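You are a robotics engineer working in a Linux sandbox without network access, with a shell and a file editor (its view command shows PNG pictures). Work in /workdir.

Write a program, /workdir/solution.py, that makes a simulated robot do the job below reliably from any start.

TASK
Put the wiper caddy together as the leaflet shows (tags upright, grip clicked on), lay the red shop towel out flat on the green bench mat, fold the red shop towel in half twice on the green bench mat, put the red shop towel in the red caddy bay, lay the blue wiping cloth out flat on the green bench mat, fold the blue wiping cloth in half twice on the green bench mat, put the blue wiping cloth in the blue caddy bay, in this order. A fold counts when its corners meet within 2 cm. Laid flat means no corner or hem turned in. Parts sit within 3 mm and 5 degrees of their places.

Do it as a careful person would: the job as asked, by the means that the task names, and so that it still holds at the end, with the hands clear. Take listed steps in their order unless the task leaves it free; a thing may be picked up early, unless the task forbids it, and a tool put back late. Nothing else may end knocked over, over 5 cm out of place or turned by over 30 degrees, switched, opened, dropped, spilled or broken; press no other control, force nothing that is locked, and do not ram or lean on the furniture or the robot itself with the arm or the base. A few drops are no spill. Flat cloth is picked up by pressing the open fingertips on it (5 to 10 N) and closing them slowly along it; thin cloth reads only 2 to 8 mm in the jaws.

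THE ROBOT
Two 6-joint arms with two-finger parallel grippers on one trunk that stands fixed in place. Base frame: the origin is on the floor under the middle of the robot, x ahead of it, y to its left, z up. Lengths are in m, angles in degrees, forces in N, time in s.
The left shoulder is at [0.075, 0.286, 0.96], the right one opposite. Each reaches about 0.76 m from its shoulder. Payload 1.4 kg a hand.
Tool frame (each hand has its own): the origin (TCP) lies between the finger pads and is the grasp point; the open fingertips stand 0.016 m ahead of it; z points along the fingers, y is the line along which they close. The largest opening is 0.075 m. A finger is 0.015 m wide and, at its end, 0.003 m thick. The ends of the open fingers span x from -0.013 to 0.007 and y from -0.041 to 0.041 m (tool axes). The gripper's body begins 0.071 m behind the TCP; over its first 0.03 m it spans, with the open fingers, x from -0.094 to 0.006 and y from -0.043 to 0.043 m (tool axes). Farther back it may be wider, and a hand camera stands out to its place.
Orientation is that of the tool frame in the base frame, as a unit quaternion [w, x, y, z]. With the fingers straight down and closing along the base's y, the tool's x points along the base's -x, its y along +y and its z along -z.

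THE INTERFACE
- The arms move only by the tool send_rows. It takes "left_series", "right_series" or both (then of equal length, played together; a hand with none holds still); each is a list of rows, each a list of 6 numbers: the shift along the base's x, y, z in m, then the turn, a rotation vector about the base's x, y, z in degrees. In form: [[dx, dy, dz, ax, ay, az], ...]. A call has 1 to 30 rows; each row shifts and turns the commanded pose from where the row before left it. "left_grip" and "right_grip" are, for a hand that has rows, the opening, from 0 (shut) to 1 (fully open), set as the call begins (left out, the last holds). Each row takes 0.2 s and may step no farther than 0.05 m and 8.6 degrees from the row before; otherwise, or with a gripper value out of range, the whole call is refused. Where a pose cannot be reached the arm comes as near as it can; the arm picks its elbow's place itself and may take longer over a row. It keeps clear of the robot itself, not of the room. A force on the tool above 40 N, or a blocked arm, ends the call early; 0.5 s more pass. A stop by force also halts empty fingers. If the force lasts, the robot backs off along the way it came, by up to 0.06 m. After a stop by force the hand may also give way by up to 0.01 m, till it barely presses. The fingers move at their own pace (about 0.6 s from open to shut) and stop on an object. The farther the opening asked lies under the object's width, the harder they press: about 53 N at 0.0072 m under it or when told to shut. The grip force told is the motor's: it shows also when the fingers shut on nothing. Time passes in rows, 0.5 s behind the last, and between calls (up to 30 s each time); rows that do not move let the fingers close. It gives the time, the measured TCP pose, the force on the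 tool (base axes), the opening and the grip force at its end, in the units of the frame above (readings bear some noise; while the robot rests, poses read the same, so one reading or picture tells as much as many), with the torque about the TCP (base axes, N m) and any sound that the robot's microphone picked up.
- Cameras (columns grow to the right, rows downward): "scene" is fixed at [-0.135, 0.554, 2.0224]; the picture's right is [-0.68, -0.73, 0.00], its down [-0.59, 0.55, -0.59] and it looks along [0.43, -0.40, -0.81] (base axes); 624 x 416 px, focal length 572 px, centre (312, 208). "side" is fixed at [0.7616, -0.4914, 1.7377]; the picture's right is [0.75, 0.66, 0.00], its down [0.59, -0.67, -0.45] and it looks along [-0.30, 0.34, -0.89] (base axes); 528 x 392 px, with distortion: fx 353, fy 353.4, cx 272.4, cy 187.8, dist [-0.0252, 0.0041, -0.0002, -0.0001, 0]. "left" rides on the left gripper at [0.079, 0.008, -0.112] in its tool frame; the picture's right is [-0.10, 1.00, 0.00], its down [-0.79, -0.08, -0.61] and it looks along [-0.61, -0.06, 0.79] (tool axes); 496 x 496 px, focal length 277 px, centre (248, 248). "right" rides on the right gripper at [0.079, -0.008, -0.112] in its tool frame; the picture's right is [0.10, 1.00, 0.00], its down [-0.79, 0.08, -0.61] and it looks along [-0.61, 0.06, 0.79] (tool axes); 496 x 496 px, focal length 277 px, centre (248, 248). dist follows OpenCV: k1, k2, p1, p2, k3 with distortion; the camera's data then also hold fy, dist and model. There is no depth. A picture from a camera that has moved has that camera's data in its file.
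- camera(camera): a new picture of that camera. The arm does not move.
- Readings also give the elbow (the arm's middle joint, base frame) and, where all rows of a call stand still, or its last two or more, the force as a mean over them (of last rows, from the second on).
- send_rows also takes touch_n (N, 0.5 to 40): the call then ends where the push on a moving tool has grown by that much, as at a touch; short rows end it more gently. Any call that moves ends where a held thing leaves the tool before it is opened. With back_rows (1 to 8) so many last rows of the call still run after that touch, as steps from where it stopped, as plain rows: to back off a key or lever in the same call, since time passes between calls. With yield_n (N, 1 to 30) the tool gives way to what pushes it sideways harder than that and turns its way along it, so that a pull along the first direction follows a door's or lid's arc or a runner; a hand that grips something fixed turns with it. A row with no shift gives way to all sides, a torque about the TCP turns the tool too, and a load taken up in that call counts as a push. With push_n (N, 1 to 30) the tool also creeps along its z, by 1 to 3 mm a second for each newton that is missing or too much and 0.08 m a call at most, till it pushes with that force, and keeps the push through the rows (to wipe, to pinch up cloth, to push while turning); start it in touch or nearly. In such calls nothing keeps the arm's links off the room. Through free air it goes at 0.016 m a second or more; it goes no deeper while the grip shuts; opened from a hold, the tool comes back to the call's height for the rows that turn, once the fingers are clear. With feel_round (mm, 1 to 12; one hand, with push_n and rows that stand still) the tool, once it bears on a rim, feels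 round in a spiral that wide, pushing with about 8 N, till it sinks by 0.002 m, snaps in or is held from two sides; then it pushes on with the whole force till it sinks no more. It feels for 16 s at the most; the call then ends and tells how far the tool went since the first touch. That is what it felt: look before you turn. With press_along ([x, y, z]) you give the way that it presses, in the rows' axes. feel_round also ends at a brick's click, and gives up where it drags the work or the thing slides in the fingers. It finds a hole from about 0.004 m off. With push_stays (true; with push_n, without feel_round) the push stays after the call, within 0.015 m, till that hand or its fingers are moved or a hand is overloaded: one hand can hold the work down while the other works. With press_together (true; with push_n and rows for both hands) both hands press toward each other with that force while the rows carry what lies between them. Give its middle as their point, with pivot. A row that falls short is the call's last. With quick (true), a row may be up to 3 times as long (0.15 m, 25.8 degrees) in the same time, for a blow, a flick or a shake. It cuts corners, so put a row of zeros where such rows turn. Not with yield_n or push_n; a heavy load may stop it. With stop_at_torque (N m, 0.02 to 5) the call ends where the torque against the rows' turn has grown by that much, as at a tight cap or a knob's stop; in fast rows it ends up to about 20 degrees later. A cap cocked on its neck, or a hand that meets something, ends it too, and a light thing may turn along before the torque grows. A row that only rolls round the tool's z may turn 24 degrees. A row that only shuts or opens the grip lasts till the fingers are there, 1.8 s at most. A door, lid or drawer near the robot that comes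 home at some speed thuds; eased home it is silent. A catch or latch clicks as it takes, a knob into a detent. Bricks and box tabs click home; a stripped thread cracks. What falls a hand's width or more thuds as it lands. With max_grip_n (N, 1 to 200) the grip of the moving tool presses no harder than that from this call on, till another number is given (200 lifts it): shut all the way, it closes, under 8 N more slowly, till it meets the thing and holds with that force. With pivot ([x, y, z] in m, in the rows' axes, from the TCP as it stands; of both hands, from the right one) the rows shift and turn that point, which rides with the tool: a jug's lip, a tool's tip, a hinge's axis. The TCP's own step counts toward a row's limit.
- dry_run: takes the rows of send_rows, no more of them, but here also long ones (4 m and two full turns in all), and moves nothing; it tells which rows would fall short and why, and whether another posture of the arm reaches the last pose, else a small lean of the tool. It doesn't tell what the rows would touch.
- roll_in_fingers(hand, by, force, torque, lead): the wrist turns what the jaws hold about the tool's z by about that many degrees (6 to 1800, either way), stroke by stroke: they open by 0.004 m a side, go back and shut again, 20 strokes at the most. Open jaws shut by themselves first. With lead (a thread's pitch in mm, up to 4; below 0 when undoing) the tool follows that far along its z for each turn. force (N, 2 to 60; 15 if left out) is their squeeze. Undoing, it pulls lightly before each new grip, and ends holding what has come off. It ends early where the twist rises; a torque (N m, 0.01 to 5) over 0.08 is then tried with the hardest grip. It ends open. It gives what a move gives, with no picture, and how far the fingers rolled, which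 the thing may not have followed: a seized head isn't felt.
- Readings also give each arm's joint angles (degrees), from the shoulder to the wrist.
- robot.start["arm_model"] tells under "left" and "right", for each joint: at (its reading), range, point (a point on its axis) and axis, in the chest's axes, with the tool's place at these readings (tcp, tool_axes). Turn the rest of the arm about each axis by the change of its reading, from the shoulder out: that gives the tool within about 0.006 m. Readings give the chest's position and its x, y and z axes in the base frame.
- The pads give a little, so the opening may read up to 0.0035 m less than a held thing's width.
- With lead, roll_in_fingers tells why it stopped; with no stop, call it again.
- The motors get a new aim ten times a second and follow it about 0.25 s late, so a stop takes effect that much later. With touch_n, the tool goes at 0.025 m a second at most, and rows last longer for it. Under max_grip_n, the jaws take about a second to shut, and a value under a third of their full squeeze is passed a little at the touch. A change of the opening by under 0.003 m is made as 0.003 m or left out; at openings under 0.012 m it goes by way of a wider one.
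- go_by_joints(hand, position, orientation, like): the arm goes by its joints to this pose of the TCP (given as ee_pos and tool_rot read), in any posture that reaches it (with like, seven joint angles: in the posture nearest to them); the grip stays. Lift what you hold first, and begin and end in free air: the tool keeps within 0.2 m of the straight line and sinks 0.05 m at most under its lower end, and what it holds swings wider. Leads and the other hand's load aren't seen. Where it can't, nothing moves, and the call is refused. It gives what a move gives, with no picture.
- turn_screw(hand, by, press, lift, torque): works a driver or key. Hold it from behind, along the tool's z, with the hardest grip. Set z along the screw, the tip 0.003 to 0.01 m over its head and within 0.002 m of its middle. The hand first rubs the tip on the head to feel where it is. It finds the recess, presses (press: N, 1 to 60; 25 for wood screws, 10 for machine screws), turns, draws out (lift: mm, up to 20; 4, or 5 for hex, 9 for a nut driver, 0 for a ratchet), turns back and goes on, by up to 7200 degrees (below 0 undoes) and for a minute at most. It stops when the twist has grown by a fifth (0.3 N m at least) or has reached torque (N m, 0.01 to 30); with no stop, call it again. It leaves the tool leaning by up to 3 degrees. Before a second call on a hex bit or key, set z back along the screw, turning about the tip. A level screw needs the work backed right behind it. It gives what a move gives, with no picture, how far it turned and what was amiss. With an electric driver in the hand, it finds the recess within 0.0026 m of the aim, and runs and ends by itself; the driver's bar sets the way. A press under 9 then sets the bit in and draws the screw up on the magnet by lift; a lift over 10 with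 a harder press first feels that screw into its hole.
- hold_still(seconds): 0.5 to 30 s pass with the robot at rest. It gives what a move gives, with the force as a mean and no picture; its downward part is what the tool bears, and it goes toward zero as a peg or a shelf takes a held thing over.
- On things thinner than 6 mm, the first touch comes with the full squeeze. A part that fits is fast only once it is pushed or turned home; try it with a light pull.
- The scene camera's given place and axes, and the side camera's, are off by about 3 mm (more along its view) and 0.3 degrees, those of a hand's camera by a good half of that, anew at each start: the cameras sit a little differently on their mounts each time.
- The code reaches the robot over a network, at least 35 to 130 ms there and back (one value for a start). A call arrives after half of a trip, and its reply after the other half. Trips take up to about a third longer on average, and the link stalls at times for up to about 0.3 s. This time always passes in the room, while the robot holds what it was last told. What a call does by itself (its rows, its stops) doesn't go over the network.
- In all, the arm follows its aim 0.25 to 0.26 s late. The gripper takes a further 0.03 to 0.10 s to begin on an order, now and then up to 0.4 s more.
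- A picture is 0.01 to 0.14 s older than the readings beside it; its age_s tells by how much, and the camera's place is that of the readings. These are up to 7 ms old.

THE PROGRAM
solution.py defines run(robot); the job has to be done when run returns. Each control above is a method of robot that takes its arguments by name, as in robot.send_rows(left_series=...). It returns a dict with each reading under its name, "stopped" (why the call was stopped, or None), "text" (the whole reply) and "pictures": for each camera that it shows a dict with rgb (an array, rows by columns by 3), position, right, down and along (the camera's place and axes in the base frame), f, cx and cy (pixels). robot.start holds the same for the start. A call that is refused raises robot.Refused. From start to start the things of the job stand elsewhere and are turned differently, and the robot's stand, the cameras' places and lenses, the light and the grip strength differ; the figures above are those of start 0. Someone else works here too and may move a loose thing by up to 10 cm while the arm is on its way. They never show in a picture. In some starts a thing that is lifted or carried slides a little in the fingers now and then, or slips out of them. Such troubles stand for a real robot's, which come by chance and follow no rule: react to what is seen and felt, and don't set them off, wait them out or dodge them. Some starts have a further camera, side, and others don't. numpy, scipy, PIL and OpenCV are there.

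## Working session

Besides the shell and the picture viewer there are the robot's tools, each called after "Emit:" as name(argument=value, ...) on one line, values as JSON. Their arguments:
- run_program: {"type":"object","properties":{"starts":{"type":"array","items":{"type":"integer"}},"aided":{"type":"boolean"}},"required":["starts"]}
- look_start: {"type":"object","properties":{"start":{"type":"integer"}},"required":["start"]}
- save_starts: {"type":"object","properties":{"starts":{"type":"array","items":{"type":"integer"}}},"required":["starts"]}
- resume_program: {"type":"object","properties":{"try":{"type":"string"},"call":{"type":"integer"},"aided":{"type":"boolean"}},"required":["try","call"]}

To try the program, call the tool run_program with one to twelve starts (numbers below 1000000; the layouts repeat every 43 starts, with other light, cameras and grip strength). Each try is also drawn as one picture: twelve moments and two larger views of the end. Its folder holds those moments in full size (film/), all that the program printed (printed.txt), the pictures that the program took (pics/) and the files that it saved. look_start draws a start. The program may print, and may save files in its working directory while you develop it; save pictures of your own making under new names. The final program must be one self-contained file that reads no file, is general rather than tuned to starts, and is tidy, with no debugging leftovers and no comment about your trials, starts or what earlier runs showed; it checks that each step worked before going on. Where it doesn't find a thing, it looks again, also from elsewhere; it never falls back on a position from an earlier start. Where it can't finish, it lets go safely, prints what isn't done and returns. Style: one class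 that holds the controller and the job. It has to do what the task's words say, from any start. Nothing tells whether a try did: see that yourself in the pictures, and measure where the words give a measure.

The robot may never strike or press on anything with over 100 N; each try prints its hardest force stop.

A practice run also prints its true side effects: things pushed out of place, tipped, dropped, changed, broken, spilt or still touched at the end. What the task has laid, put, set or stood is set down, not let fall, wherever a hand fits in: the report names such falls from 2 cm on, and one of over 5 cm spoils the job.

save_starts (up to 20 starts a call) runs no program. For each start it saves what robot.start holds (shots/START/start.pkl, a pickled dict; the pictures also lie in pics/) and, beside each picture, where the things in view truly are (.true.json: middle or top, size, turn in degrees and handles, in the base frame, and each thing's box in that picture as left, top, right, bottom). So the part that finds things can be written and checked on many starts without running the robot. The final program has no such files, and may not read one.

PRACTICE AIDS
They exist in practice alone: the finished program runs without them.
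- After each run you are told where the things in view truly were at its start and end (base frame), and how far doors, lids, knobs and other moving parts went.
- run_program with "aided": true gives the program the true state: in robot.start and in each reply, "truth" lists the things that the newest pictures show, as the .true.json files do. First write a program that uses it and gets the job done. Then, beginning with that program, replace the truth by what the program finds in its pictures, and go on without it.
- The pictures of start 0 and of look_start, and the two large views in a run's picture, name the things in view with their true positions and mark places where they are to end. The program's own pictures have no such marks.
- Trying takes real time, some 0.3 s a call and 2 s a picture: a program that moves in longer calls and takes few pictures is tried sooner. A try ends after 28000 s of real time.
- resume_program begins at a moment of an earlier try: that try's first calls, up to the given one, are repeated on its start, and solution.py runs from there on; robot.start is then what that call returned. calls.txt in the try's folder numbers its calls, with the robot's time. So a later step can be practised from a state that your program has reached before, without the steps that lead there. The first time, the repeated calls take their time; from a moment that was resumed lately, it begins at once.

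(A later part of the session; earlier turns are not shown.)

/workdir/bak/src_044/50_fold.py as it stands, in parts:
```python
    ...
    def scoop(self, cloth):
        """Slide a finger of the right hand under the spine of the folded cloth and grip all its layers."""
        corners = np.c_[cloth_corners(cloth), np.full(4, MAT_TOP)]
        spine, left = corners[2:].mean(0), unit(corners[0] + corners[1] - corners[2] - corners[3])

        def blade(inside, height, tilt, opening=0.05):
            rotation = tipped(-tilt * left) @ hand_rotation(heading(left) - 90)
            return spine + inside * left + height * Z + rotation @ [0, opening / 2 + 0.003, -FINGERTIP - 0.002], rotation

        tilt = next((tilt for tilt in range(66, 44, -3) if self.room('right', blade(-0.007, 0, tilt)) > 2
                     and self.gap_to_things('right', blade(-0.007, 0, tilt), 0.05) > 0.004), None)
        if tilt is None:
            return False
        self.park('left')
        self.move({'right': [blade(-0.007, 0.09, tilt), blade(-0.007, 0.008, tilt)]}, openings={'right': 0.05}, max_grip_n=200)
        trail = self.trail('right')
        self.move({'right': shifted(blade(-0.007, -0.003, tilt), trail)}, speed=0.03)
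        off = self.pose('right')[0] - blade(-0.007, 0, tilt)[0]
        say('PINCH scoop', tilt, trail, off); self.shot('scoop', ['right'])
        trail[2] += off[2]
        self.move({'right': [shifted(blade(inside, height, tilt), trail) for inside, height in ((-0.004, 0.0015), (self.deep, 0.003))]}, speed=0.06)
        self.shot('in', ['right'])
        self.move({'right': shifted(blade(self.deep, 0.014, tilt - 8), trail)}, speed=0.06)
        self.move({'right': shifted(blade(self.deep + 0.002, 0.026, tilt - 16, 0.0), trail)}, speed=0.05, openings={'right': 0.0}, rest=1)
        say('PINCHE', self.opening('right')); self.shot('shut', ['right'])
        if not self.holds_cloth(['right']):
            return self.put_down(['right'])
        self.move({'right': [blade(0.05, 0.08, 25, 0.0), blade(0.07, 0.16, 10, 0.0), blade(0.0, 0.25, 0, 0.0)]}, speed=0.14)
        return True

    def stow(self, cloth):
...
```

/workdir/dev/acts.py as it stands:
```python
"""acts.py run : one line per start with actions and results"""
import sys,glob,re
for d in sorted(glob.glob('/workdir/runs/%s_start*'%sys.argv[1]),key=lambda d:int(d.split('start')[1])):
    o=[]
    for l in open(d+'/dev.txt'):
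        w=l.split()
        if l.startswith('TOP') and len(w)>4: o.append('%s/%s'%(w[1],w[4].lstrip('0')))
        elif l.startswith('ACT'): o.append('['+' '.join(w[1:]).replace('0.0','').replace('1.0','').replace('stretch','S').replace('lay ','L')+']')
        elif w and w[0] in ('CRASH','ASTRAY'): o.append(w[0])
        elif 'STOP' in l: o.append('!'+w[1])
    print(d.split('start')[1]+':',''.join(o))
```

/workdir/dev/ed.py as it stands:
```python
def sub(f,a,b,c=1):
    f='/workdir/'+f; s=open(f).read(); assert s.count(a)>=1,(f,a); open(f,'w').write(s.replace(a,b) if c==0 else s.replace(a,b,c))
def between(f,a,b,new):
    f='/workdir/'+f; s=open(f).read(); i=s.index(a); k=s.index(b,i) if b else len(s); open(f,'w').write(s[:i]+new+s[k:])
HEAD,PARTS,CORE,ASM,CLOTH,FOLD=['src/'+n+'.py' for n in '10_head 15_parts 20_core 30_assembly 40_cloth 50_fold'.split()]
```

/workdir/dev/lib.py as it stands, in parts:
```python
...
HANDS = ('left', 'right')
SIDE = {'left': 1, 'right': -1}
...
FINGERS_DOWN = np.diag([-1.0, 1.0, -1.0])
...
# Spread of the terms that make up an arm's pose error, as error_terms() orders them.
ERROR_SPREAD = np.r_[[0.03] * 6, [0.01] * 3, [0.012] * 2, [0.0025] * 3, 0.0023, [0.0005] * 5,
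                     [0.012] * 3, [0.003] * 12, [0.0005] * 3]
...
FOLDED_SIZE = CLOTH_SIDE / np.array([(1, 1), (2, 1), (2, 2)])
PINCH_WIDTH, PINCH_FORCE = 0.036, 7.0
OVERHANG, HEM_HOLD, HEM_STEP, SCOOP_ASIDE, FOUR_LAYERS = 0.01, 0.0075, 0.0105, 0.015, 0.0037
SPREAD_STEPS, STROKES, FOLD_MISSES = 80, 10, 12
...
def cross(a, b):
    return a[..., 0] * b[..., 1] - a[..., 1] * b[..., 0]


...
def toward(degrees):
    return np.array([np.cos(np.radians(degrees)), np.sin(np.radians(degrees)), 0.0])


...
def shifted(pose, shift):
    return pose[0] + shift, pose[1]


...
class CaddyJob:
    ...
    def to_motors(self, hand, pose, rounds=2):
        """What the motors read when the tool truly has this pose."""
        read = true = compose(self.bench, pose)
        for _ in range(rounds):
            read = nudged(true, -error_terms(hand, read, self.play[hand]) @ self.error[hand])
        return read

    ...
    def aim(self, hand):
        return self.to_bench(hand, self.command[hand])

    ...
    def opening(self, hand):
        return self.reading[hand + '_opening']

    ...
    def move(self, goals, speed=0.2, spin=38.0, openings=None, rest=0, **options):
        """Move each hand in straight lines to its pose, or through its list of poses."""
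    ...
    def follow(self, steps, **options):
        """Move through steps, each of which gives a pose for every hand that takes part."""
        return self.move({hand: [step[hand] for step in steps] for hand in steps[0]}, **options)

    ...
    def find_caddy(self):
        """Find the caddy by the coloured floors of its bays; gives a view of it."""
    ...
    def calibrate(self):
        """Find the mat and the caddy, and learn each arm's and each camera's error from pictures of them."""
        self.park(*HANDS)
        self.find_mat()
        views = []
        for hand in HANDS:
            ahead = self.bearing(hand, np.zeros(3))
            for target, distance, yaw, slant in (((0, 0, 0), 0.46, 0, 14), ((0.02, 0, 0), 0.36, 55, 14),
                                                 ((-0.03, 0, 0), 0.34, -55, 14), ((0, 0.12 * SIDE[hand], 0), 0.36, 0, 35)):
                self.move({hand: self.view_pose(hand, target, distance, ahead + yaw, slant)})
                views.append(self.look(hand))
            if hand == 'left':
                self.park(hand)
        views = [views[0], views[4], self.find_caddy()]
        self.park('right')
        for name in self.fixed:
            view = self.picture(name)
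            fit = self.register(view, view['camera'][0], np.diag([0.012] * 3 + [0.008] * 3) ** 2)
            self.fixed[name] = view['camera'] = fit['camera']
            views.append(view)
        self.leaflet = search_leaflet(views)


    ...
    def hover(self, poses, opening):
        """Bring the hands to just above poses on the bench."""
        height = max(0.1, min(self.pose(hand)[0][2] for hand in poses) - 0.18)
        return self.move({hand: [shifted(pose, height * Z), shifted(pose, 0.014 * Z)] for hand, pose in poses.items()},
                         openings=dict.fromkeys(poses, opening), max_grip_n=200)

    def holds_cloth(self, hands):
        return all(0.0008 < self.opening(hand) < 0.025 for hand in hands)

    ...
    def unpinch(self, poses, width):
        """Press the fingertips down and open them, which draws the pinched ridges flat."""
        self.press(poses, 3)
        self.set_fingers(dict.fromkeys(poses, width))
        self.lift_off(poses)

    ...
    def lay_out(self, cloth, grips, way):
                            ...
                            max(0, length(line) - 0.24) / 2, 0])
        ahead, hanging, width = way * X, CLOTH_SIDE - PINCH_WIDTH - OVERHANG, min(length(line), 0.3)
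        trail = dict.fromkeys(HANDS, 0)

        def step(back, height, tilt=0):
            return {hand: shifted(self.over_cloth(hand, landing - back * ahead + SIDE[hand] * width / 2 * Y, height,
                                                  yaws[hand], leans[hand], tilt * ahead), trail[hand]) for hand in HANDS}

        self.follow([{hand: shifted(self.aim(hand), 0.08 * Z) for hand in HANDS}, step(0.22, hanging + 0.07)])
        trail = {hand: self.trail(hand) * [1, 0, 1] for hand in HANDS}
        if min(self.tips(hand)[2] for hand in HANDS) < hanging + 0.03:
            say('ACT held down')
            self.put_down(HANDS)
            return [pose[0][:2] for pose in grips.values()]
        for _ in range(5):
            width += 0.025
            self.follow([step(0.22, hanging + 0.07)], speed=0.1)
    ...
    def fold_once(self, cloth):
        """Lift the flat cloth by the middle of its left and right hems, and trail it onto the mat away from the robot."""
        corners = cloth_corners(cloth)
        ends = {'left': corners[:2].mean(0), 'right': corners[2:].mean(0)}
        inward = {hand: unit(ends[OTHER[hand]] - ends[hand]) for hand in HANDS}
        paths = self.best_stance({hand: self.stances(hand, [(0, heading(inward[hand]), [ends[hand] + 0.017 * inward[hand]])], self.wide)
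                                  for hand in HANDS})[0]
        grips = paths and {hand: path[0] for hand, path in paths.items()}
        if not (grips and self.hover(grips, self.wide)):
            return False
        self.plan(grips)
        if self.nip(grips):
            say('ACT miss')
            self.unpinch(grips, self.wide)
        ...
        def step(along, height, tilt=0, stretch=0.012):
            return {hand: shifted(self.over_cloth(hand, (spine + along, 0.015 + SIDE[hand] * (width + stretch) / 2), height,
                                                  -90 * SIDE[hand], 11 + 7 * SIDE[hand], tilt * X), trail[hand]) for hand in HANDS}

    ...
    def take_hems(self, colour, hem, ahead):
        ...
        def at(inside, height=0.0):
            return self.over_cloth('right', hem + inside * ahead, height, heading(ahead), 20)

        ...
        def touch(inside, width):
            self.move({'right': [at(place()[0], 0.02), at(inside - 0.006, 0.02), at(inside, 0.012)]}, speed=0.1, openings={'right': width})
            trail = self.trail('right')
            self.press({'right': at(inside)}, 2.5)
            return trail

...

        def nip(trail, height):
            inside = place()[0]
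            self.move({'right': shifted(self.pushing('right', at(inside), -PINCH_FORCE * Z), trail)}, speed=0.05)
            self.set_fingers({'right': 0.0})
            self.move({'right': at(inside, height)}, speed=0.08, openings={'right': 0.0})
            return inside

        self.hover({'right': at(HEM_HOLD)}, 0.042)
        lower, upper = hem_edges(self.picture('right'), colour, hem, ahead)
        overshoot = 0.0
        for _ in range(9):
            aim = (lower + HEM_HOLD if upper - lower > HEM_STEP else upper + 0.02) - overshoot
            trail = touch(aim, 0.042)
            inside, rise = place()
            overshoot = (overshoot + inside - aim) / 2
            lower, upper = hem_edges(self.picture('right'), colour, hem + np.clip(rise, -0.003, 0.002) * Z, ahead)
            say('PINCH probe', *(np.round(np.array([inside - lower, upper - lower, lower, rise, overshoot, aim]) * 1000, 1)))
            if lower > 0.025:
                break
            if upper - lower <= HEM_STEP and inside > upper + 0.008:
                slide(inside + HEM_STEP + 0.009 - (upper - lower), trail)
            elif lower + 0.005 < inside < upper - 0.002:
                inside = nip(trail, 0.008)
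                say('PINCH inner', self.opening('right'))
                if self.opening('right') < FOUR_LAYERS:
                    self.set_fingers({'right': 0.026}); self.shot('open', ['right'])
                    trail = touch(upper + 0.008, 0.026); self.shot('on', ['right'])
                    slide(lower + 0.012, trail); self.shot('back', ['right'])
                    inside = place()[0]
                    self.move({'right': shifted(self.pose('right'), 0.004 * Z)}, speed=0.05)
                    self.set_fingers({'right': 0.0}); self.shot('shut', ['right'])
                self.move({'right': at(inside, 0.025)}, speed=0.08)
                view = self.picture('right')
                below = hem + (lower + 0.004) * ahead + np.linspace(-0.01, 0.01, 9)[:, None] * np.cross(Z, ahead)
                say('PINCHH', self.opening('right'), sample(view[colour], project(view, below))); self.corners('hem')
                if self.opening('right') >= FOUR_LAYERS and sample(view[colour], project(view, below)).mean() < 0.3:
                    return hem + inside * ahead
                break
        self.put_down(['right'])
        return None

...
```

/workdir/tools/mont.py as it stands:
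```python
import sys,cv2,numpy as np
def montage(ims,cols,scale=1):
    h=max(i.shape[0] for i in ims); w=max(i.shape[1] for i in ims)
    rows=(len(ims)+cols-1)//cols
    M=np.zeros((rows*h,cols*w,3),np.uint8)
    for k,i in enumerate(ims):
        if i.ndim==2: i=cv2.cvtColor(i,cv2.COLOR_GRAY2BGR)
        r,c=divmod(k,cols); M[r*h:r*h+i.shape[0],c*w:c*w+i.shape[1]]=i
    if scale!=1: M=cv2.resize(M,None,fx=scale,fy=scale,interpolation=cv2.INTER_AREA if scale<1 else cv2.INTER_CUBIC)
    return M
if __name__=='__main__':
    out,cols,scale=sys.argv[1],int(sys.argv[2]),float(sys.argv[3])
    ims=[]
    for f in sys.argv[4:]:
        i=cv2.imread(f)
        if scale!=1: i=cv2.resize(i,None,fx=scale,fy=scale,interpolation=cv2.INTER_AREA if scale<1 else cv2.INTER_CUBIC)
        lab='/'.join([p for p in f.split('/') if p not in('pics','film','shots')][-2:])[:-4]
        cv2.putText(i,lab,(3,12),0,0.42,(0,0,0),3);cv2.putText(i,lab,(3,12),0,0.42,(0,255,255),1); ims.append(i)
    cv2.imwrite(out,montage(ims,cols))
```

```bash
cd /workdir; sed -n 331,800p src/50_fold.py; cat exp/r.py; cat dev/go.sh; cat build.sh
```

```text
        self.move({'right': [shifted(self.aim('right'), -0.01 * Z), aside],
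                   'left': [shifted(far, 0.03 * ahead + 0.15 * left + 0.15 * Z), shifted(far, 0.015 * ahead + 0.05 * left + 0.03 * Z)]},
                  openings={'left': PINCH_WIDTH + 0.002})
        self.move({'left': shifted(far, 0.016 * Z)}, speed=0.1)
        for attempt in range(3):
            self.press({'left': far}, PINCH_FORCE + 1)
            self.set_fingers({'left': 0.0})
            if self.holds_cloth(['left']):
                break
            self.move({'left': shifted(far, 0.02 * Z)}, speed=0.1)
            self.move({'left': shifted(far, 0.016 * Z)}, openings={'left': PINCH_WIDTH + 0.008}, rest=1)
        say('PINCHS', self.opening('left'), self.wrist_state('right', aside).round(), self.wrist_state('left', far).round(), self.wrist_state('left', self.pose('left')).round()); self.shot('spine', ['left'])
        if not self.holds_cloth(HANDS):
            return self.put_down(HANDS)
        width, middle = length(self.tips('right') - self.tips('left')), (self.tips('right') + self.tips('left')) / 2
        hanging, end = (CLOTH_SIDE - PINCH_WIDTH) / 2, 0.02

        def step(along, height, tilt, stretch=self.taut):
            return {'right': self.over_cloth('right', (middle[0] - (width + stretch) / 2, end - along), height, 0, 20, -tilt * Y),
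                    'left': self.over_cloth('left', (middle[0] + (width + stretch) / 2, end - along), height, 0, 2, (45 - tilt) * Y)}

        held = self.follow([step(end - middle[1], 0.03, 30), step(end - middle[1], 0.11, 30), step(-hanging - 0.05, hanging + 0.02, 30)],
                           speed=0.1, openings=dict.fromkeys(HANDS, 0.0))
        self.shot('up2', ['right'])
        if not (held and self.follow([step(-hanging - 0.045, hanging + 0.006, 30), step(0.015 - hanging, hanging - 0.02, 35),
                                      step(-0.03, 0.03, 55), step(0, 0.008, 55)], speed=0.1)):
            return self.put_down(HANDS)
        say('PINCH down', [self.wrist_state(h, self.pose(h)).round() for h in HANDS], self.arm_gap({}), self.gap_to_things('right', self.pose('right'), 0.02))
        held = self.holds_cloth(HANDS)
        self.follow([step(0, 0.011, 55, 0)], openings=dict.fromkeys(HANDS, 0.02), rest=1)
        self.follow([step(0.025, 0.025, 55, 0), step(0.025, 0.1, 40, 0)], speed=0.1)
        return held

    def scoop(self, cloth):
        """Slide a finger of the right hand under the spine of the folded cloth and grip all its layers."""
        corners = np.c_[cloth_corners(cloth), np.full(4, MAT_TOP)]
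        left = unit(corners[0] + corners[1] - corners[2] - corners[3])
        spine = corners[2:].mean(0) - SCOOP_ASIDE * np.cross(left, Z)

        def blade(inside, height, tilt, opening=0.05):
            rotation = tipped(-tilt * left) @ hand_rotation(heading(left) - 90)
            return spine + inside * left + height * Z + rotation @ [0, opening / 2 + 0.003, -FINGERTIP - 0.002], rotation

        tilt = next((tilt for tilt in range(66, 44, -3) if self.room('right', blade(-0.007, 0, tilt)) > 2
                     and self.gap_to_things('right', blade(-0.007, 0, tilt), 0.05) > 0.004), None)
        if tilt is None:
            return False
        self.park('left')
        self.move({'right': [blade(-0.007, 0.09, tilt), blade(-0.007, 0.008, tilt)]}, openings={'right': 0.05}, max_grip_n=200)
        trail = self.trail('right')
        self.move({'right': shifted(blade(-0.007, -0.003, tilt), trail)}, speed=0.03)
        off = self.pose('right')[0] - blade(-0.007, 0, tilt)[0]
        say('PINCH scoop', tilt, trail, off); self.shot('scoop', ['right'])
        trail[2] += off[2]
        self.move({'right': [shifted(blade(inside, height, tilt), trail) for inside, height in ((-0.004, 0.0015), (self.deep, 0.003))]}, speed=0.06)
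        self.shot('in', ['right'])
        self.move({'right': shifted(blade(self.deep, 0.014, tilt - 8), trail)}, speed=0.06)
        self.move({'right': shifted(blade(self.deep + 0.002, 0.026, tilt - 16, 0.0), trail)}, speed=0.05, openings={'right': 0.0}, rest=1)
        say('PINCHE', self.opening('right')); self.shot('shut', ['right'])
        return self.holds_cloth(['right']) or self.put_down(['right'])

    def stow(self, cloth):
        """Carry the folded cloth by its spine, and trail it over the wall into its bay."""
        def step(y, height, tilt):
            point = carried(self.caddy, [BAY_X[cloth['colour']] - SCOOP_ASIDE, y, 0])
            return {'right': self.over_cloth('right', point, height, heading(self.caddy[1][:, 0]), 6, -tilt * self.caddy[1][:, 1])}

        if not self.scoop(cloth):
            return False
        self.empty_bays = [bay for bay in self.empty_bays if bay != cloth['colour']]
        held = self.follow([step(0.28, 0.07, 40), step(0.19, 0.13, 35), step(0.11, 0.14, 35)], speed=0.12)
        self.shot('over', ['right', 'scene'])
        held = held and self.follow([step(0.06, 0.115, 40), step(0.015, 0.075, 40)], speed=0.08)
        self.shot('rim', ['right', 'scene'])
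        held = held and self.follow([step(-0.015, 0.04, 38), step(-0.04, 0.022, 33)], speed=0.06) and self.holds_cloth(['right'])
        self.shot('down', ['right', 'scene'])
        self.set_fingers({'right': 0.017})
        self.move({'right': [shifted(self.aim('right'), rise * Z - 0.012 * self.caddy[1][:, 1]) for rise in (0.022, 0.14)]}, speed=0.1)
        return held

    def lies_in_bay(self, colour):
        """Whether the cloth is seen to lie folded within its bay."""
        floor = bay_floor(self.caddy, colour)
        self.move({'right': self.view_pose('right', floor[0], 0.36, heading(floor[1][:, 0]), 0)}, openings={'right': 0.0})
        view = self.look('right')
        tag = covered(view, [box_corners(self.seat_of(colour + ' tag'), PART_SIZE[colour + ' tag'])])
        cloth = cloth_shape(colour, [{**view, colour: view[colour] > tag}])
        if cloth is None:
            return False
        outline = carried(inverse(floor), np.c_[cloth['outline'], np.zeros(len(cloth['outline']))])[:, :2]
        say('BAY', outline.min(0), outline.max(0), cloth['area']); self.corners('bay')
        return np.all(abs(outline) < [0.097, 0.105]) and np.ptp(outline[:, 0]) < 0.175 and 0.0175 < cloth['area'] < 0.028

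    def fetch_back(self, colour):
        """Take a cloth out of its bay and onto the mat; gives it as it then lies."""
        for attempt in range(3):
            middle = bay_floor(self.caddy, colour)[0][:2] + 0.015 * attempt * Y[:2]
            for _, poses, _ in self.stances('right', [(0, yaw, [middle]) for yaw in range(-180, 180, 15)], 0.05)[:1]:
                self.trail_over_mat('right', poses[0], middle)
            cloth = self.survey(colour)
            if cloth:
                return cloth
        raise RuntimeError(f'the {colour} cloth is not to be found')

    def put_away(self, colour):
        """Lay a cloth flat, fold it twice and put it in its bay. A step that leaves the cloth as it was
        is tried once more; where one comes out wrong, the cloth is laid flat again."""
        cloth, folds, tries, misses = self.whole_cloth(colour, []), 0, 0, 0
        while misses < FOLD_MISSES:
            if folds == 0:
                self.pics = False
                cloth = self.spread(cloth or self.fetch_back(colour))
                self.pics = True
            say('ACT', ('fold1', 'fold2', 'stow')[folds])
            done = (self.fold_once, self.fold_again, self.stow)[folds](cloth)
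            if done and folds == 2 and self.lies_in_bay(colour):
                return
            cloth, slack = self.survey(colour), self.slack + 0.0007 * misses
            if done and folds < 2 and cloth and lies_folded(cloth, folds + 1, slack):
                folds, tries = folds + 1, 0
            elif tries == 0 and cloth and lies_folded(cloth, folds, slack):
                tries, misses = 1, misses + 1
            else:
                folds, tries, misses = 0, 0, misses + 1
        raise RuntimeError(f'the {colour} cloth does not come to lie folded in its bay')
class Late(Exception): pass
def run(robot):
    j=Dev(robot); j.calibrate(); j.mark('cal'); mock='mock' in os.getcwd()
    s=int(os.getcwd().split('start')[-1]); j.random=np.random.default_rng(s)
    j.taut=0.003; j.slack=0.015; j.wide=(0.036,0.046)[s//2%2]; say('VAR',j.wide)
    survey=j.survey
    def timed(c):
        r=survey(c)
        if j.reading['time']>680 and not j.pics and not (r and lies_flat(r)): raise Late
        return r
    Dev.survey=lambda self,c: timed(c)
    try:
        for col in ('red','blue')[::1-2*(s%2)]:
            j.nm=NAME[col]; say('ACT',col); j.put_away(col)
    except (Late,RuntimeError) as e:
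        say('END',repr(e))
        if mock:
            cloth=survey(col)
            for w in (1,-1): print(j.stretch(cloth,w), j.comb(cloth,w), j.pull_apart(cloth,w))
            due,done=[1,-1],[]
            while j.smooth(cloth,due,done): pass
            j.fold_once(cloth); j.fold_again(cloth); j.stow(cloth); j.lies_in_bay(col); Dev.survey=lambda self,c: survey(c); j.fetch_back(col)
cd /workdir; M=dev/m.py; grep -q "calibrate" exp/r.py && M=""
./build.sh "$@" exp/r.py $M && python3 dev/mock.py ${MS:-1} && ./build.sh "$@" exp/r.py dev/guard.py
#!/bin/bash
# usage: build.sh [experiment.py]   (no argument: the final program)
cd /workdir
if [ -n "$1" ]; then cat src/[1-8]*.py dev/devtail.py "$@" > solution.py; else cat src/*.py > solution.py; fi
cat src/[1-8]*.py > dev/lib.py
python3 -m py_compile solution.py
```

```bash
cd /workdir; ls dev | tr '\n' ' '; cat dev/devtail.py; cat dev/t54.py; ls runs/055_start274 runs/055_start274/pics | head -30
```

```text
__pycache__ acts.py base0.py cal004.pkl cal004b.pkl crop.py devtail.py dv.py ed.py f1.py f2.py go.sh guard.py hands.py im.py kin.py last.sh lib.py logbot.py m.py mock.py p1.py parts.py pin.py pin2.py pin3.py rect.py res.sh roll.py see.sh see2.sh sel.py seq.sh sim0.py t1.py t10.py t11.py t12.py t13.py t14.py t15.py t16.py t17.py t18.py t19.py t2.py t20.py t21.py t22.py t23.py t24.py t25.py t3.py t30.py t31.py t32.py t33.py t34.py t35.py t36.py t37.py t38.py t39.py t4.py t40.py t41.py t42.py t43.py t44.py t45.py t46.py t47.py t48.py t5.py t50.py t51.py t52.py t53.py t54.py t6.py t7.py t8.py t9.py tips.py tops.py vis0.py zc.py zz.py 
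# ======================= development harness (not part of the final program)
import sys, pickle, time, os, traceback, builtins
sys.path.insert(0, '/workdir/dev')
from logbot import Log
np.set_printoptions(precision=4, suppress=True, linewidth=200)
cv2.setNumThreads(1)
def say(*a):
    with open('dev.txt', 'a') as f: builtins.print(*a, file=f)
class Dev(CaddyJob):
    def __init__(self, robot):
        self.robot = Log(robot); self.reading = robot.start
        if 'right' in robot.start['pictures'] and 'left' in robot.start['pictures']: super().__init__(self.robot)
        self.t0 = time.time(); os.makedirs('st', exist_ok=True)
    def state(self): return {k: v for k, v in self.__dict__.items() if k not in ('robot', 'reading', 't0', 'overview')}
    def mark(self, name=''):
        pickle.dump(self.state(), open('st/%04d.pkl' % self.robot.n, 'wb')); say('### MARK', name, 'call', self.robot.n, 'real %.0f' % (time.time() - self.t0), 'sim', self.reading.get('time'))
    def restore(self, run, call):
        self.__dict__.update(pickle.load(open('/workdir/runs/%s/st/%04d.pkl' % (run, call), 'rb'))); self.robot.n = call; self.overview = []; self.__dict__.setdefault('parts', {}); self.__dict__.setdefault('leaflet', (np.array([0.25,0,0.0]), turn(Y,30))); self.__dict__.setdefault('gains', {n: np.ones(3, np.float32) for n in ('left','right','scene','side')})
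    def send(self, paths, openings=None, **options):
        t = time.time(); goal = {h: p[-1] for h, p in paths.items()}; ok = super().send(paths, openings, **options); r = self.reading
        who = [f.name for f in traceback.extract_stack()[:-1] if f.name not in ('send', 'move', 'shift', 'set_fingers')][-1]
        say(self.robot.n, who, '%dr %.0fs t=%.0f' % (len(next(iter(paths.values()))), time.time() - t, r['time']), *['| %s %s e%s F%s op %.1f/%.0f' % (h[0], (self.pose(h)[0] * 1000).round(1).tolist(), ((self.read_pose(h)[0] - goal[h][0]) * 1000).round(1).tolist(), r[h + '_ft_force'], r[h + '_opening'] * 1000, r[h + '_grip_force']) for h in paths], options or '', '' if ok else 'STOP %s' % r['stopped'])
        extra = [l for l in r['text'].split('\n') if not l.startswith(('time', 'left_', 'right_', 'chest', 'left joints', 'right joints', 'stops so far'))]
        if extra: say('    >>', extra)
        return ok
    def picture(self, name):
        view = super().picture(name); view['n'] = self.robot.n; self.keep(view); return view
    def keep(self, view):
        with open('views.pkl', 'ab') as f: pickle.dump(dict({k: v for k, v in view.items() if not (isinstance(v, np.ndarray) and v.size > 1000)}, gain=self.gains[view['name']], bench=self.bench, caddy=self.caddy, truth=dict(self.robot.truth), hands={h: (self.pose(h), self.opening(h)) for h in HANDS}), f)
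    def look(self, hand):
        before = self.pose(hand); view = super().look(hand); self.keep(view)
        say(self.robot.n, 'look', hand, 'support', view['support'], 'innov', ((view['tool'][0] - before[0]) * 1000).round(1), np.degrees(to_rotvec(view['tool'][1] @ before[1].T)).round(2), '' if not self.caddy else 'caddy %s %.2f' % ((self.caddy[0][:2] * 1000).round(1), heading(self.caddy[1][:, 0])))
        return view
    def true(self, name, key='centre'):
        return np.array(self.robot.truth[name][key]) - np.array(self.robot.truth['green bench mat']['top']) + MAT_TOP * Z
    def report(self, name, held=None):
        self.picture('right')
        t = self.robot.truth; n = {'grip': 'carry grip'}.get(name, name); o = ''
        if 'wiper caddy' in t:
            c = t['wiper caddy']; R = turn(Z, c['yaw'] + 90); p = R.T @ (np.array(t[n]['centre']) - c['centre']) + [0, 0.004, 0.025 - PART_SIZE[name][2] / 2] - PART_SEAT[name][0]
            o = 'true %s yaw %.0f tilt %s caddy %s' % ((turn(Z, -PART_SEAT[name][1]) @ p * 1000).round(0), wrap(t[n].get('yaw', 0) - c['yaw'] - 90 - PART_SEAT[name][1], 180), t[n].get('tilt'), (self.true('wiper caddy')[:2] * 1000 - [40, -301]).round())
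        if held:
            b = compose(inverse(self.seat_of(name)), compose(self.pose('right'), held)); o += ' belief %s %s' % ((b[0] * 1000).round(1), np.degrees(to_rotvec(b[1])).round(1))
        say('REPORT', self.robot.n, name, o)
NAME = {'red': 'red shop towel', 'blue': 'blue wiping cloth'}
def _plan(self, P): pickle.dump((self.seen_n, P), open('plans.pkl', 'ab'))
def _shot(self, t, cams=('left',)):
    if not self.pics: return
    for h in cams: self.picture(h)
    self.corners(t)
def _corners(self, t):
    c = self.true(self.nm, 'own_corners'); say('HANG', t, (c*1000).round().astype(int).tolist(), np.sort(length(c[:, None] - c[None])[np.triu_indices(4, 1)] * 1000).round())
def _whole(self, colour, views):
    n0 = self.robot.n; cloth = CaddyJob.whole_cloth(self, colour, views); self.nm = NAME[colour]; self.seen_n = self.robot.n
    if cloth:
        cloth['ns'] = [v['n'] for v in views]; pickle.dump((self.robot.n, cloth), open('cloths.pkl', 'ab'))
        try: f = [np.round(x * 1000).astype(int).tolist() for x in (rectangle_faults(cloth, 0, 0) if cloth['area'] < 0.045 else hem_faults(cloth)[1:])]
        except Exception as e: f = repr(e)
        say('TOP', self.robot.n, colour, '%.4f' % cloth['area'], self.robot.truth.get(self.nm, {}).get('lies_open'), f, 't=%.0f' % self.reading['time'])
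        if self.nm in self.robot.truth: self.corners('top')
        self.mark('seen')
    return cloth
Dev.plan, Dev.shot, Dev.corners, Dev.whole_cloth = _plan, _shot, _corners, _whole
Dev.pics = False; Dev.seen_n = 0; Dev.random = np.random.default_rng(0); Dev.H = 0.014; Dev.sweep = 0.014; Dev.tilt = 7; Dev.fol = 0.028
Dev.deep = 0.017
Dev.wanted = 0.012; Dev.taut = 0.003; Dev.slack = 0.004; Dev.sweep = 0.045; Dev.spans = (0.075, 0.0); Dev.back = 0.055; Dev.empty_bays = ['red', 'blue']
def _truly(self, name):
    n = {'grip': 'carry grip'}.get(name, name); t = self.robot.truth.get(n)
    return t and 'true %s yaw %s tilt %s' % (self.true(n).round(3), t.get('yaw'), t.get('tilt'))
Dev.truly = _truly
Dev.hemlean = 20; Dev.w1 = 0.042; Dev.w2 = 0.036; Dev.back = 0.01
Dev.wide = 0.036
from dv import *
import glob,re
for d in sorted(glob.glob('/workdir/runs/055_start*')):
    R={e[0]:e for e in load(d,False)}; sts=sorted(glob.glob(d+'/st/*.pkl'))
    j=CaddyJob.__new__(CaddyJob); j.__dict__.update(pickle.load(open(sts[-1],'rb')))
    p=j.on_cloth(np.array([-0.09,0.015]),hand_rotation(0,20))
    print(d[-3:],'bench',j.bench[0].round(3),'true',R[0][3]['truth'] and [t['top'] for t in R[0][3]['truth'] if 'mat' in t['name']],[(j.to_motors(h,p)[0]-p[0]).round(3) for h in HANDS])
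    k=0
    for n,e in R.items():
        t=e[3].get('text','')
        for h in HANDS:
            if re.search(h+r" hand out of reach[^\n]*robot's body",t) and k<4:
                k+=1; j.reading=e[3]; c,r=arm_balls(h,j.read_pose(h)); g=(np.maximum(c[:,0]-TRUNK_FRONT,c[:,2]-TRUNK_TOP)-r)[:12]
                print('   ',n,h,'gap bench %.3f motors %.3f'%(j.trunk_gap(h,j.pose(h)),g.min()),g.argmin(),j.wrist_state(h,j.pose(h)).round(),j.tips(h).round(3))
        if 'other arm' in t:
            j.reading=e[3]; print('   ',n,'arms: bench %.3f motors %.3f'%(j.arm_gap({}),ball_gap(*[arm_balls(h,j.read_pose(h)) for h in HANDS])),[(j.pose(h)[0].round(2).tolist(),j.wrist_state(h,j.pose(h)).round().tolist()) for h in HANDS])
runs/055_start274:
calls.txt
cloths.pkl
dev.txt
film
film.png
im
log.pkl
pics
plans.pkl
printed.txt
solution.py
st
views.pkl

runs/055_start274/pics:
000_left.json
000_left.png
000_right.json
000_right.png
000_scene.json
000_scene.png
000_side.json
000_side.png
002_scene.json
002_scene.png
003_side.json
003_side.png
005_left.json
005_left.png
```

```bash
cd /workdir; cat dev/dv.py | head -40; cd dev; python3 - <<'E'
from PIL import Image
a=Image.open('/workdir/runs/055_start274/pics/002_scene.png'); b=Image.open('/workdir/runs/055_start274/pics/003_side.png')
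im=Image.new('RGB',(a.width+b.width,a.height)); im.paste(a,(0,0)); im.paste(b,(a.width,0)); im.save('/workdir/v/a.png')
E
head -20 /workdir/runs/055_start274/dev.txt | cut -c1-220
```

```text
import sys,pickle,cv2,numpy as np
sys.path.insert(0,'/workdir/dev'); sys.path.insert(0,'/workdir/tools')
from lib import *
from mont import montage
from logbot import load
np.set_printoptions(precision=4,suppress=True,linewidth=200)
def views(run,pics=True):
    out={}
    with open('/workdir/runs/%s/views.pkl'%run,'rb') as f:
        while True:
            try: v=pickle.load(f)
            except Exception: break
            out[v['n']]=v
    for v in out.values(): v['run']=run; v['gain']=next((u['gain'] for u in out.values() if u['name']==v['name'] and u.get('gain') is not None),1)
    if pics:
        for v in out.values(): fill(v)
    return out
def fill(v):
    rgb=cv2.imread('/workdir/runs/%s/im/%04d_%s.png'%(v['run'],v['n'],v['name']))[...,::-1]
    v['image']=rgb.astype(np.float32)*v.get('gain',1); v.update(colour_masks(v['image'])); return v
def bgr(im): return np.ascontiguousarray(np.clip(im,0,255).astype(np.uint8)[...,::-1])
def label(i,t,y=12):
    cv2.putText(i,t,(3,y),0,0.42,(0,0,0),3);cv2.putText(i,t,(3,y),0,0.42,(0,255,255),1); return i
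class Off(CaddyJob):
    def __init__(s,v):
        s.bench=v['bench']; s.caddy=v['caddy']; s.v=v
        s.play={h:np.zeros(6) for h in HANDS}; s.error={h:np.zeros(len(ERROR_SPREAD)) for h in HANDS}
    def pose(s,h): return s.v['hands'][h][0]
    def opening(s,h): return s.v['hands'][h][1]
_fill=fill
def fill(v):
    _fill(v); j=Off(v); name=v['name']
    balls=[b for h in HANDS if h!=name for b in zip(*j.balls(h,j.pose(h)))]
    v['clear']=1-hidden_pixels(v,j.opening(name) if name in HANDS else 0,balls); return v
def true(v,name,key='centre'): return np.array(v['truth'][name][key])-np.array(v['truth']['green bench mat']['top'])+MAT_TOP*Z
NAME = {'red': 'red shop towel', 'blue': 'blue wiping cloth'}
1 park 9r 2s t=3 | l [253.5, 437.1, 250.3] e[-3.1, -0.6, 0.3] F[0.0, -0.8, -1.4] op 75.1/0 | r [256.4, -438.5, 248.0] e[-0.2, -0.8, -2.0] F[0.2, 0.4, -0.5] op 75.1/0  
4 find_mat 10r 2s t=6 | l [349.5, 99.0, 358.5] e[-0.5, -1.0, -1.5] F[-2.4, 1.1, -2.1] op 75.1/0  
6 park 10r 2s t=8 | l [255.1, 435.9, 249.3] e[-1.5, -1.8, -0.7] F[0.0, -0.9, -0.2] op 75.1/0  
7 calibrate 10r 2s t=11 | l [-101.1, 64.0, 316.5] e[-1.9, -0.0, 1.0] F[-1.8, 1.6, -1.5] op 75.1/0  
8 look left support 183 innov [26.5  9.7 -2.9] [-1.08  2.7  -1.52] 
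9 calibrate 8r 2s t=14 | l [-26.6, 18.9, 234.9] e[-0.7, 0.0, 1.6] F[-0.2, 1.1, -1.1] op 75.1/0  
10 look left support 195 innov [ 1.6 -0.1  2.5] [-0.08 -0.09 -0.24] 
11 calibrate 15r 3s t=17 | l [-44.4, 11.4, 215.2] e[1.7, 0.7, -2.9] F[0.2, -0.4, -0.7] op 75.1/0  
12 look left support 205 innov [ 0.3  1.4 -1.5] [0.16 0.05 0.25] 
13 calibrate 8r 2s t=20 | l [-79.4, 168.7, 219.3] e[-0.2, 0.2, -0.2] F[-0.1, -0.4, -0.6] op 75.1/0  
14 look left support 216 innov [ 1.1 -0.9 -2.3] [-0.19  0.07 -0.24] 
15 park 10r 2s t=22 | l [-198.6, 426.8, 247.7] e[0.4, -1.5, -2.3] F[0.6, 1.0, 1.9] op 75.1/0  
16 calibrate 10r 3s t=25 | r [-97.3, -66.3, 316.7] e[0.0, 1.5, 1.3] F[1.5, 0.5, 0.7] op 75.1/0  
17 look right support 180 innov [29.8  3.3 -2.3] [-1.87  0.56  1.76] 
18 calibrate 8r 2s t=27 | r [-17.2, -32.2, 233.7] e[-0.4, -0.8, 0.0] F[-1.8, -2.2, -0.5] op 75.1/0  
19 look right support 196 innov [ 1.8 -0.6  2.2] [ 0.04  0.06 -0.01] 
20 calibrate 15r 3s t=31 | r [-40.2, 1.0, 214.9] e[-0.1, 0.1, -3.9] F[2.5, 2.5, 0.2] op 75.1/0  
21 look right support 207 innov [ 1.4 -1.3  0.3] [-0.11 -0.03  0.24] 
22 calibrate 8r 2s t=33 | r [-76.7, -172.6, 218.1] e[1.0, -0.5, -1.4] F[1.2, 1.0, -0.2] op 75.1/0  
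23 look right support 214 innov [-2.4  3.3 -2.6] [-0.05 -0.09  0.37] 
```

View /workdir/v/a.png

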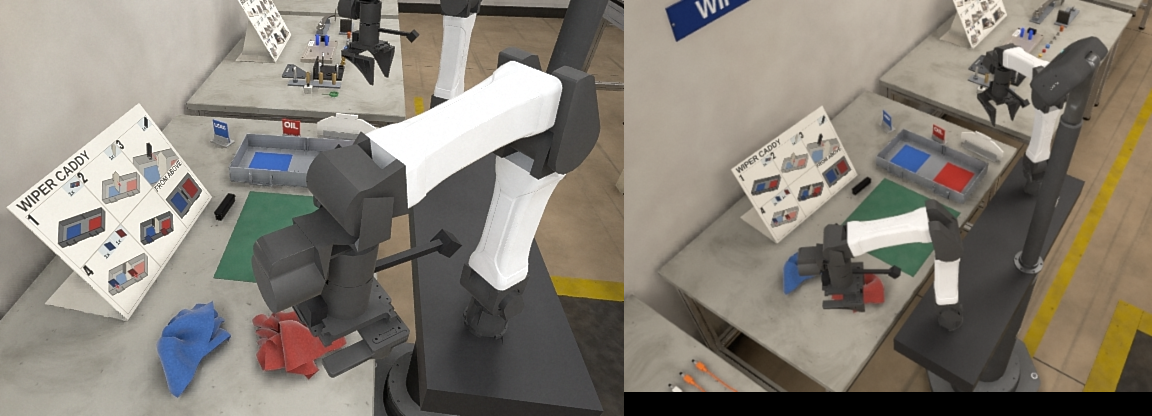

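```bash
cd /workdir; cp -r src bak/src_055; cat > /tmp/e.py <<'E'
from ed import *
sub(HEAD,"[0.03] * 6, [0.01] * 3,","[0.03] * 6, [0.015] * 3,")
sub(HEAD,"PINCH_WIDTH, PINCH_FORCE = 0.036, 7.0","PINCH_WIDTH, WIDE_PINCH, PINCH_FORCE = 0.036, 0.046, 7.0")
sub(HEAD,"OVERHANG, HEM_HOLD, HEM_STEP, SCOOP_ASIDE, FOUR_LAYERS = 0.01, 0.0075, 0.0105, 0.015, 0.0037",
 "OVERHANG, HEM_HOLD, HEM_STEP, SCOOP_ASIDE, SCOOP_DEPTH = 0.01, 0.0075, 0.0105, 0.015, 0.017\n# What the jaws read at least with a ridge of two hems in them, and what a ridge of one hem never reaches.\nTHIN_RIDGE, THICK_RIDGE = 0.0024, 0.0037")
sub(CORE,"""        views = [views[0], views[4], self.find_caddy()]
""","""        shift = (np.mean([self.to_motors(hand, (0 * Z, FINGERS_DOWN))[0] for hand in HANDS], 0) - self.bench[0]) * [1, 1, 0]
        self.bench = shifted(self.bench, shift)
        for hand in HANDS:
            self.error[hand][6:9] += shift
        views = [views[0], views[4], self.find_caddy()]
""")
sub(FOLD,"self.wide","WIDE_PINCH",0)
sub(FOLD,"self.deep","SCOOP_DEPTH",0)
sub(FOLD,"stretch=self.taut","stretch=0.003")
sub(FOLD,"self.hover({'right': at(HEM_HOLD)}, 0.042)","self.hover({'right': at(HEM_HOLD)}, WIDE_PINCH)")
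sub(FOLD,"trail = touch(aim, 0.042)","trail = touch(aim, WIDE_PINCH)")
sub(FOLD,"""                if self.opening('right') < FOUR_LAYERS:
""","""                if not self.holds_cloth(['right']):
                    self.unpinch({'right': at(inside)}, WIDE_PINCH)
                    continue
                if self.opening('right') < THICK_RIDGE:
""")
sub(FOLD,"if self.opening('right') >= FOUR_LAYERS and","if self.opening('right') >= THIN_RIDGE and")
sub(CLOTH,"""        \"\"\"Bring the hands to just above poses on the bench.\"\"\"
        height = max(0.1, min(self.pose(hand)[0][2] for hand in poses) - 0.18)
        return self.move({hand: [shifted(pose, height * Z), shifted(pose, 0.014 * Z)] for hand, pose in poses.items()},
                         openings=dict.fromkeys(poses, opening), max_grip_n=200)
""","""        \"\"\"Bring the hands to just above poses on the bench. Hands that are to stand one behind
        the other come in low from their own sides, so that the arms do not cross.\"\"\"
        stops = [(0, max(0.1, min(self.pose(hand)[0][2] for hand in poses) - 0.18)), (0, 0.014)]
        if len(poses) == 2 and poses['left'][0][1] - poses['right'][0][1] < 0.12:
            stops = [(0.07, 0.045), (0, 0.035), (0, 0.014)]
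        return self.move({hand: [shifted(pose, aside * SIDE[hand] * Y + height * Z) for aside, height in stops]
                          for hand, pose in poses.items()}, openings=dict.fromkeys(poses, opening), max_grip_n=200)
""")
sub(FOLD,"self.follow([{hand: shifted(self.aim(hand), 0.08 * Z) for hand in HANDS}, step(0.22, hanging + 0.07)])",
 "self.follow([{hand: shifted(self.aim(hand), 0.08 * max(toward(swing)[0], 0) * Z) for hand in HANDS}, step(0.22, hanging + 0.07)])")
E
cd dev; PYTHONPATH=.:$PYTHONPATH python3 /tmp/e.py; cd ..; grep -n "FOUR_LAYERS\|self.wide\|self.taut\|self.deep" src/*.py; python3 dev/acts.py 055 | cut -c1-700
```

```text
258: [red]28/.2640/.28[L-1]56/.73[S 1]65/.95[C -1]75/.79[L1]90/.84[S -1]100/.95[S 1]109/1.0[fold1]121/.51[fold2]159/.47[L-1]173/.85[S 1]183/.97[S -1]193/.96[P -1]200/.95[L1]!pinch210/.9[S -1]218/.91[S 1]227/.91[C 1]238/.76[S -1]248/.99[fold1]260/.5[fold2]295/.5[fold2]323/.25[stow][blue]349/.23361/.35[L-1]375/.46[L1]390/.5[L1]404/.66[L-1]419/.74
259: [blue]30/.2242/.33[L1]ASTRAY61/.63[L-1]73/.61[L1]92/.75[L-1]106/.83[L1]122/.82[S -1]132/.98[fold1]!follow144/.5[fold2]!nip179/.5[fold2]213/.25[L-1]225/.18[L1]!followASTRAY243/.36[L-1]255/.46[L1]!hover262/.47[L1]276/.41[L-1]289/.46[L1]ASTRAY306/.48[L-1]322/.74[C 1]333/.8[S -1]341/.98[S 1]ASTRAY350/.98[C 1]361/.79[S -1]369/.98
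260: [red]28/.2540/.33[L1]56/.69[C -1]67/.74[S 1]77/.84[S -1]85/.9[L-1]102/.8[S 1]111/.94[S -1]119/.93[P 1]127/.92[C 1]138/.79[S -1]148/.97[S 1]157/.98[L1]172/.81[S -1]182/.99[fold1]!fold_once[lost]194/.9[L-1]207/.88[S 1]216/.97[S -1]226/.99[fold1]238/.49[fold2]285/.25[stow][blue]311/.24323/.16[L1]339/.17[L1]354/.31[L1]369/.49[L-1]382/.8
261: [blue]30/.2342/.33[L-1]57/.45[L1]80/.47[L-1]93/.7[L-1]105/.69[L-1]117/.67[L1]133/.72[L-1]147/.81[S 1]156/.98[S -1]166/1.0[P 1]176/.99[C 1]188/.82[C -1]198/.82[S 1]208/.89[S -1]216/.96[C -1]226/.82[S 1]236/.88[S -1]244/.91[L1]260/.83[S -1]270/.99[S 1]279/.99[fold1]291/.48[fold2]323/.45[L-1]341/.85[S 1]349/.93[C -1]358/.83[S 1]368/.98[fold1]380/.5[fold2]411/.27[stow][red]435/.25447/.39
266: [red]30/.2842/.24[L-1]57/.3[L1]72/.76[L-1]84/.8[S 1]93/.93[L1]109/.84[S -1]118/.99[fold1]130/.51[fold2]172/.25[stow][blue]198/.25210/.33[L-1]228/.33[L-1]!unpinch252/.46[L1]273/.8[C -1]282/.79[S 1]291/.98[fold1]303/.5[fold2]339/.47[L-1]353/.81[S 1]363/1.0[fold1]375/.51[fold2]410/.47[L-1]!unpinch424/.85
274: [red]31/.2543/.3[L1]57/.66[L-1]75/.77[S 1]85/.95[S -1]94/.97[S 1]103/1.0[fold1]115/.51[fold2]!touch!press!nip!nip!slide!slide!slide151/.52[fold2]!touch!press!nip!nip!slide!slide!slide180/.52[L1]195/.49[L-1]212/.78[S 1]221/.76[S -1]231/.89[L1]246/.83[C -1]256/.81[S 1]265/.99[S -1]!slide274/.99[C -1]!slide283/.94[S 1]292/1.0[fold1]304/.5[fold2]!nip332/.27[stow][blue]358/.21370/.22[L-1]385/.46[L1]404/.4[L1]427/.35
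275: [blue]30/.2742/.36[L1]57/.71[L-1]71/.85[S 1]79/.98[S -1]87/.98[S 1]94/1.0[S -1]102/1.0[L1]117/.85[S -1]127/1.0[fold1]139/.52[fold2]174/.47[L-1]188/.84[S 1]197/.99[fold1]209/.52[fold2]240/.27[stow][red]266/.27278/.28[L-1]291/.35[L1]307/.81[C -1]317/.77[L-1]332/.76[C 1]343/.78[S -1]353/.98[S 1]362/1.0[fold1]374/.5[fold2]409/.47[L-1]423/.83
276: [red]30/.2642/.21[L-1]58/.38[L1]72/.75[L1]87/.61[C -1]97/.52[L1]111/.63[S -1]119/.76[S 1]128/.8[L-1]141/.85[S 1]150/1.0[fold1][miss]161/.94[P -1]171/.98[fold1][miss]180/.95[P 1]189/.95[P -1]199/.99[fold1][miss]210/.95[P -1]219/.99[fold1]231/.51[fold2]266/.49[fold2]315/.45[L-1]330/.8[S 1]339/1.0[fold1][lost]351/.91[L1]366/.83[S -1]376/1.0[S 1]385/.99[fold1]397/.51[fold2]!nip432/.49[fold2]459/.48[L1]474/.48
277: [blue]30/.2542/.31[L1]61/.44[L1]77/.49[L-1]91/.68[L1]105/.68[L-1]117/.79[L1]132/.8[C -1]142/.8[S 1]ASTRAY153/.97[S -1]163/1.0[fold1]175/.51[fold2]217/.25[stow][red]241/.23253/.21[L-1]270/.42[L1]286/.52[L-1]!press303/.64[L1]318/.87[S -1]328/.99[fold1]340/.5[fold2]384/.25[stow]
279: [blue]30/.1942/.16[L1]57/.19[L-1]71/.33[L1]86/.58[L-1]99/.64[L-1]!hover106/.67[L1]!hover113/.67[L-1]125/.49[L1]!unpinch141/.81[C -1]151/.8[S 1]159/.88[S -1]167/.97[fold1]179/.51[fold2]219/.48[L-1]233/.82[S 1]241/.99[C -1]251/.82[S 1]258/1.0[S -1]266/.98[C -1]276/.81[S 1]283/.99[S -1]291/1.0[fold1]303/.52[fold2]339/.47[L-1]353/.81[S 1]361/.89[S -1]369/.96[P 1]377/.97[S 1]385/.97[P -1]393/.99[fold1]405/.5[fold2]429/.46[L-1]!unpinch444/.85
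283: [blue]30/.2342/.37[L-1]57/.44[L1]73/.67[L-1]86/.73[S 1]96/.89[S -1]103/.93[L1]118/.74[S -1]128/.87[L-1]142/.78[S 1]152/.96[S -1]159/1.0[fold1]171/.5[fold2]!slide!slide215/.28[stow][red]239/.25251/.25[L1]266/.46[L-1]280/.61[C 1]291/.56[L-1]304/.52[L1]318/.55[L-1]332/.8[S 1]341/.98[fold1]353/.5[fold2]390/.49[fold2]421/.44[L1]437/.49
285: [blue]30/.2542/.36[L1]54/.66[L-1]67/.77[L1]85/.72[L-1]102/.8[L1]114/.78[C -1]124/.75[S 1]!slide131/.79[S -1]139/.87[L1]152/.8[C -1]162/.77[S 1]170/.87[S -1]178/.92[P -1]186/.93[C 1]195/.72[C -1]205/.75[S 1]214/.98[S -1]224/1.0[fold1]236/.51[fold2]278/.25[stow][red]304/.27316/.39[L1]334/.6[L-1]348/.64[S 1]356/.85[S -1]364/.83[L1]377/.82[C -1]387/.83[S 1]395/.93[S -1]403/.99[fold1]415/.5[fold2]451/.48[fold2]485/.28[L1]499/.27
```

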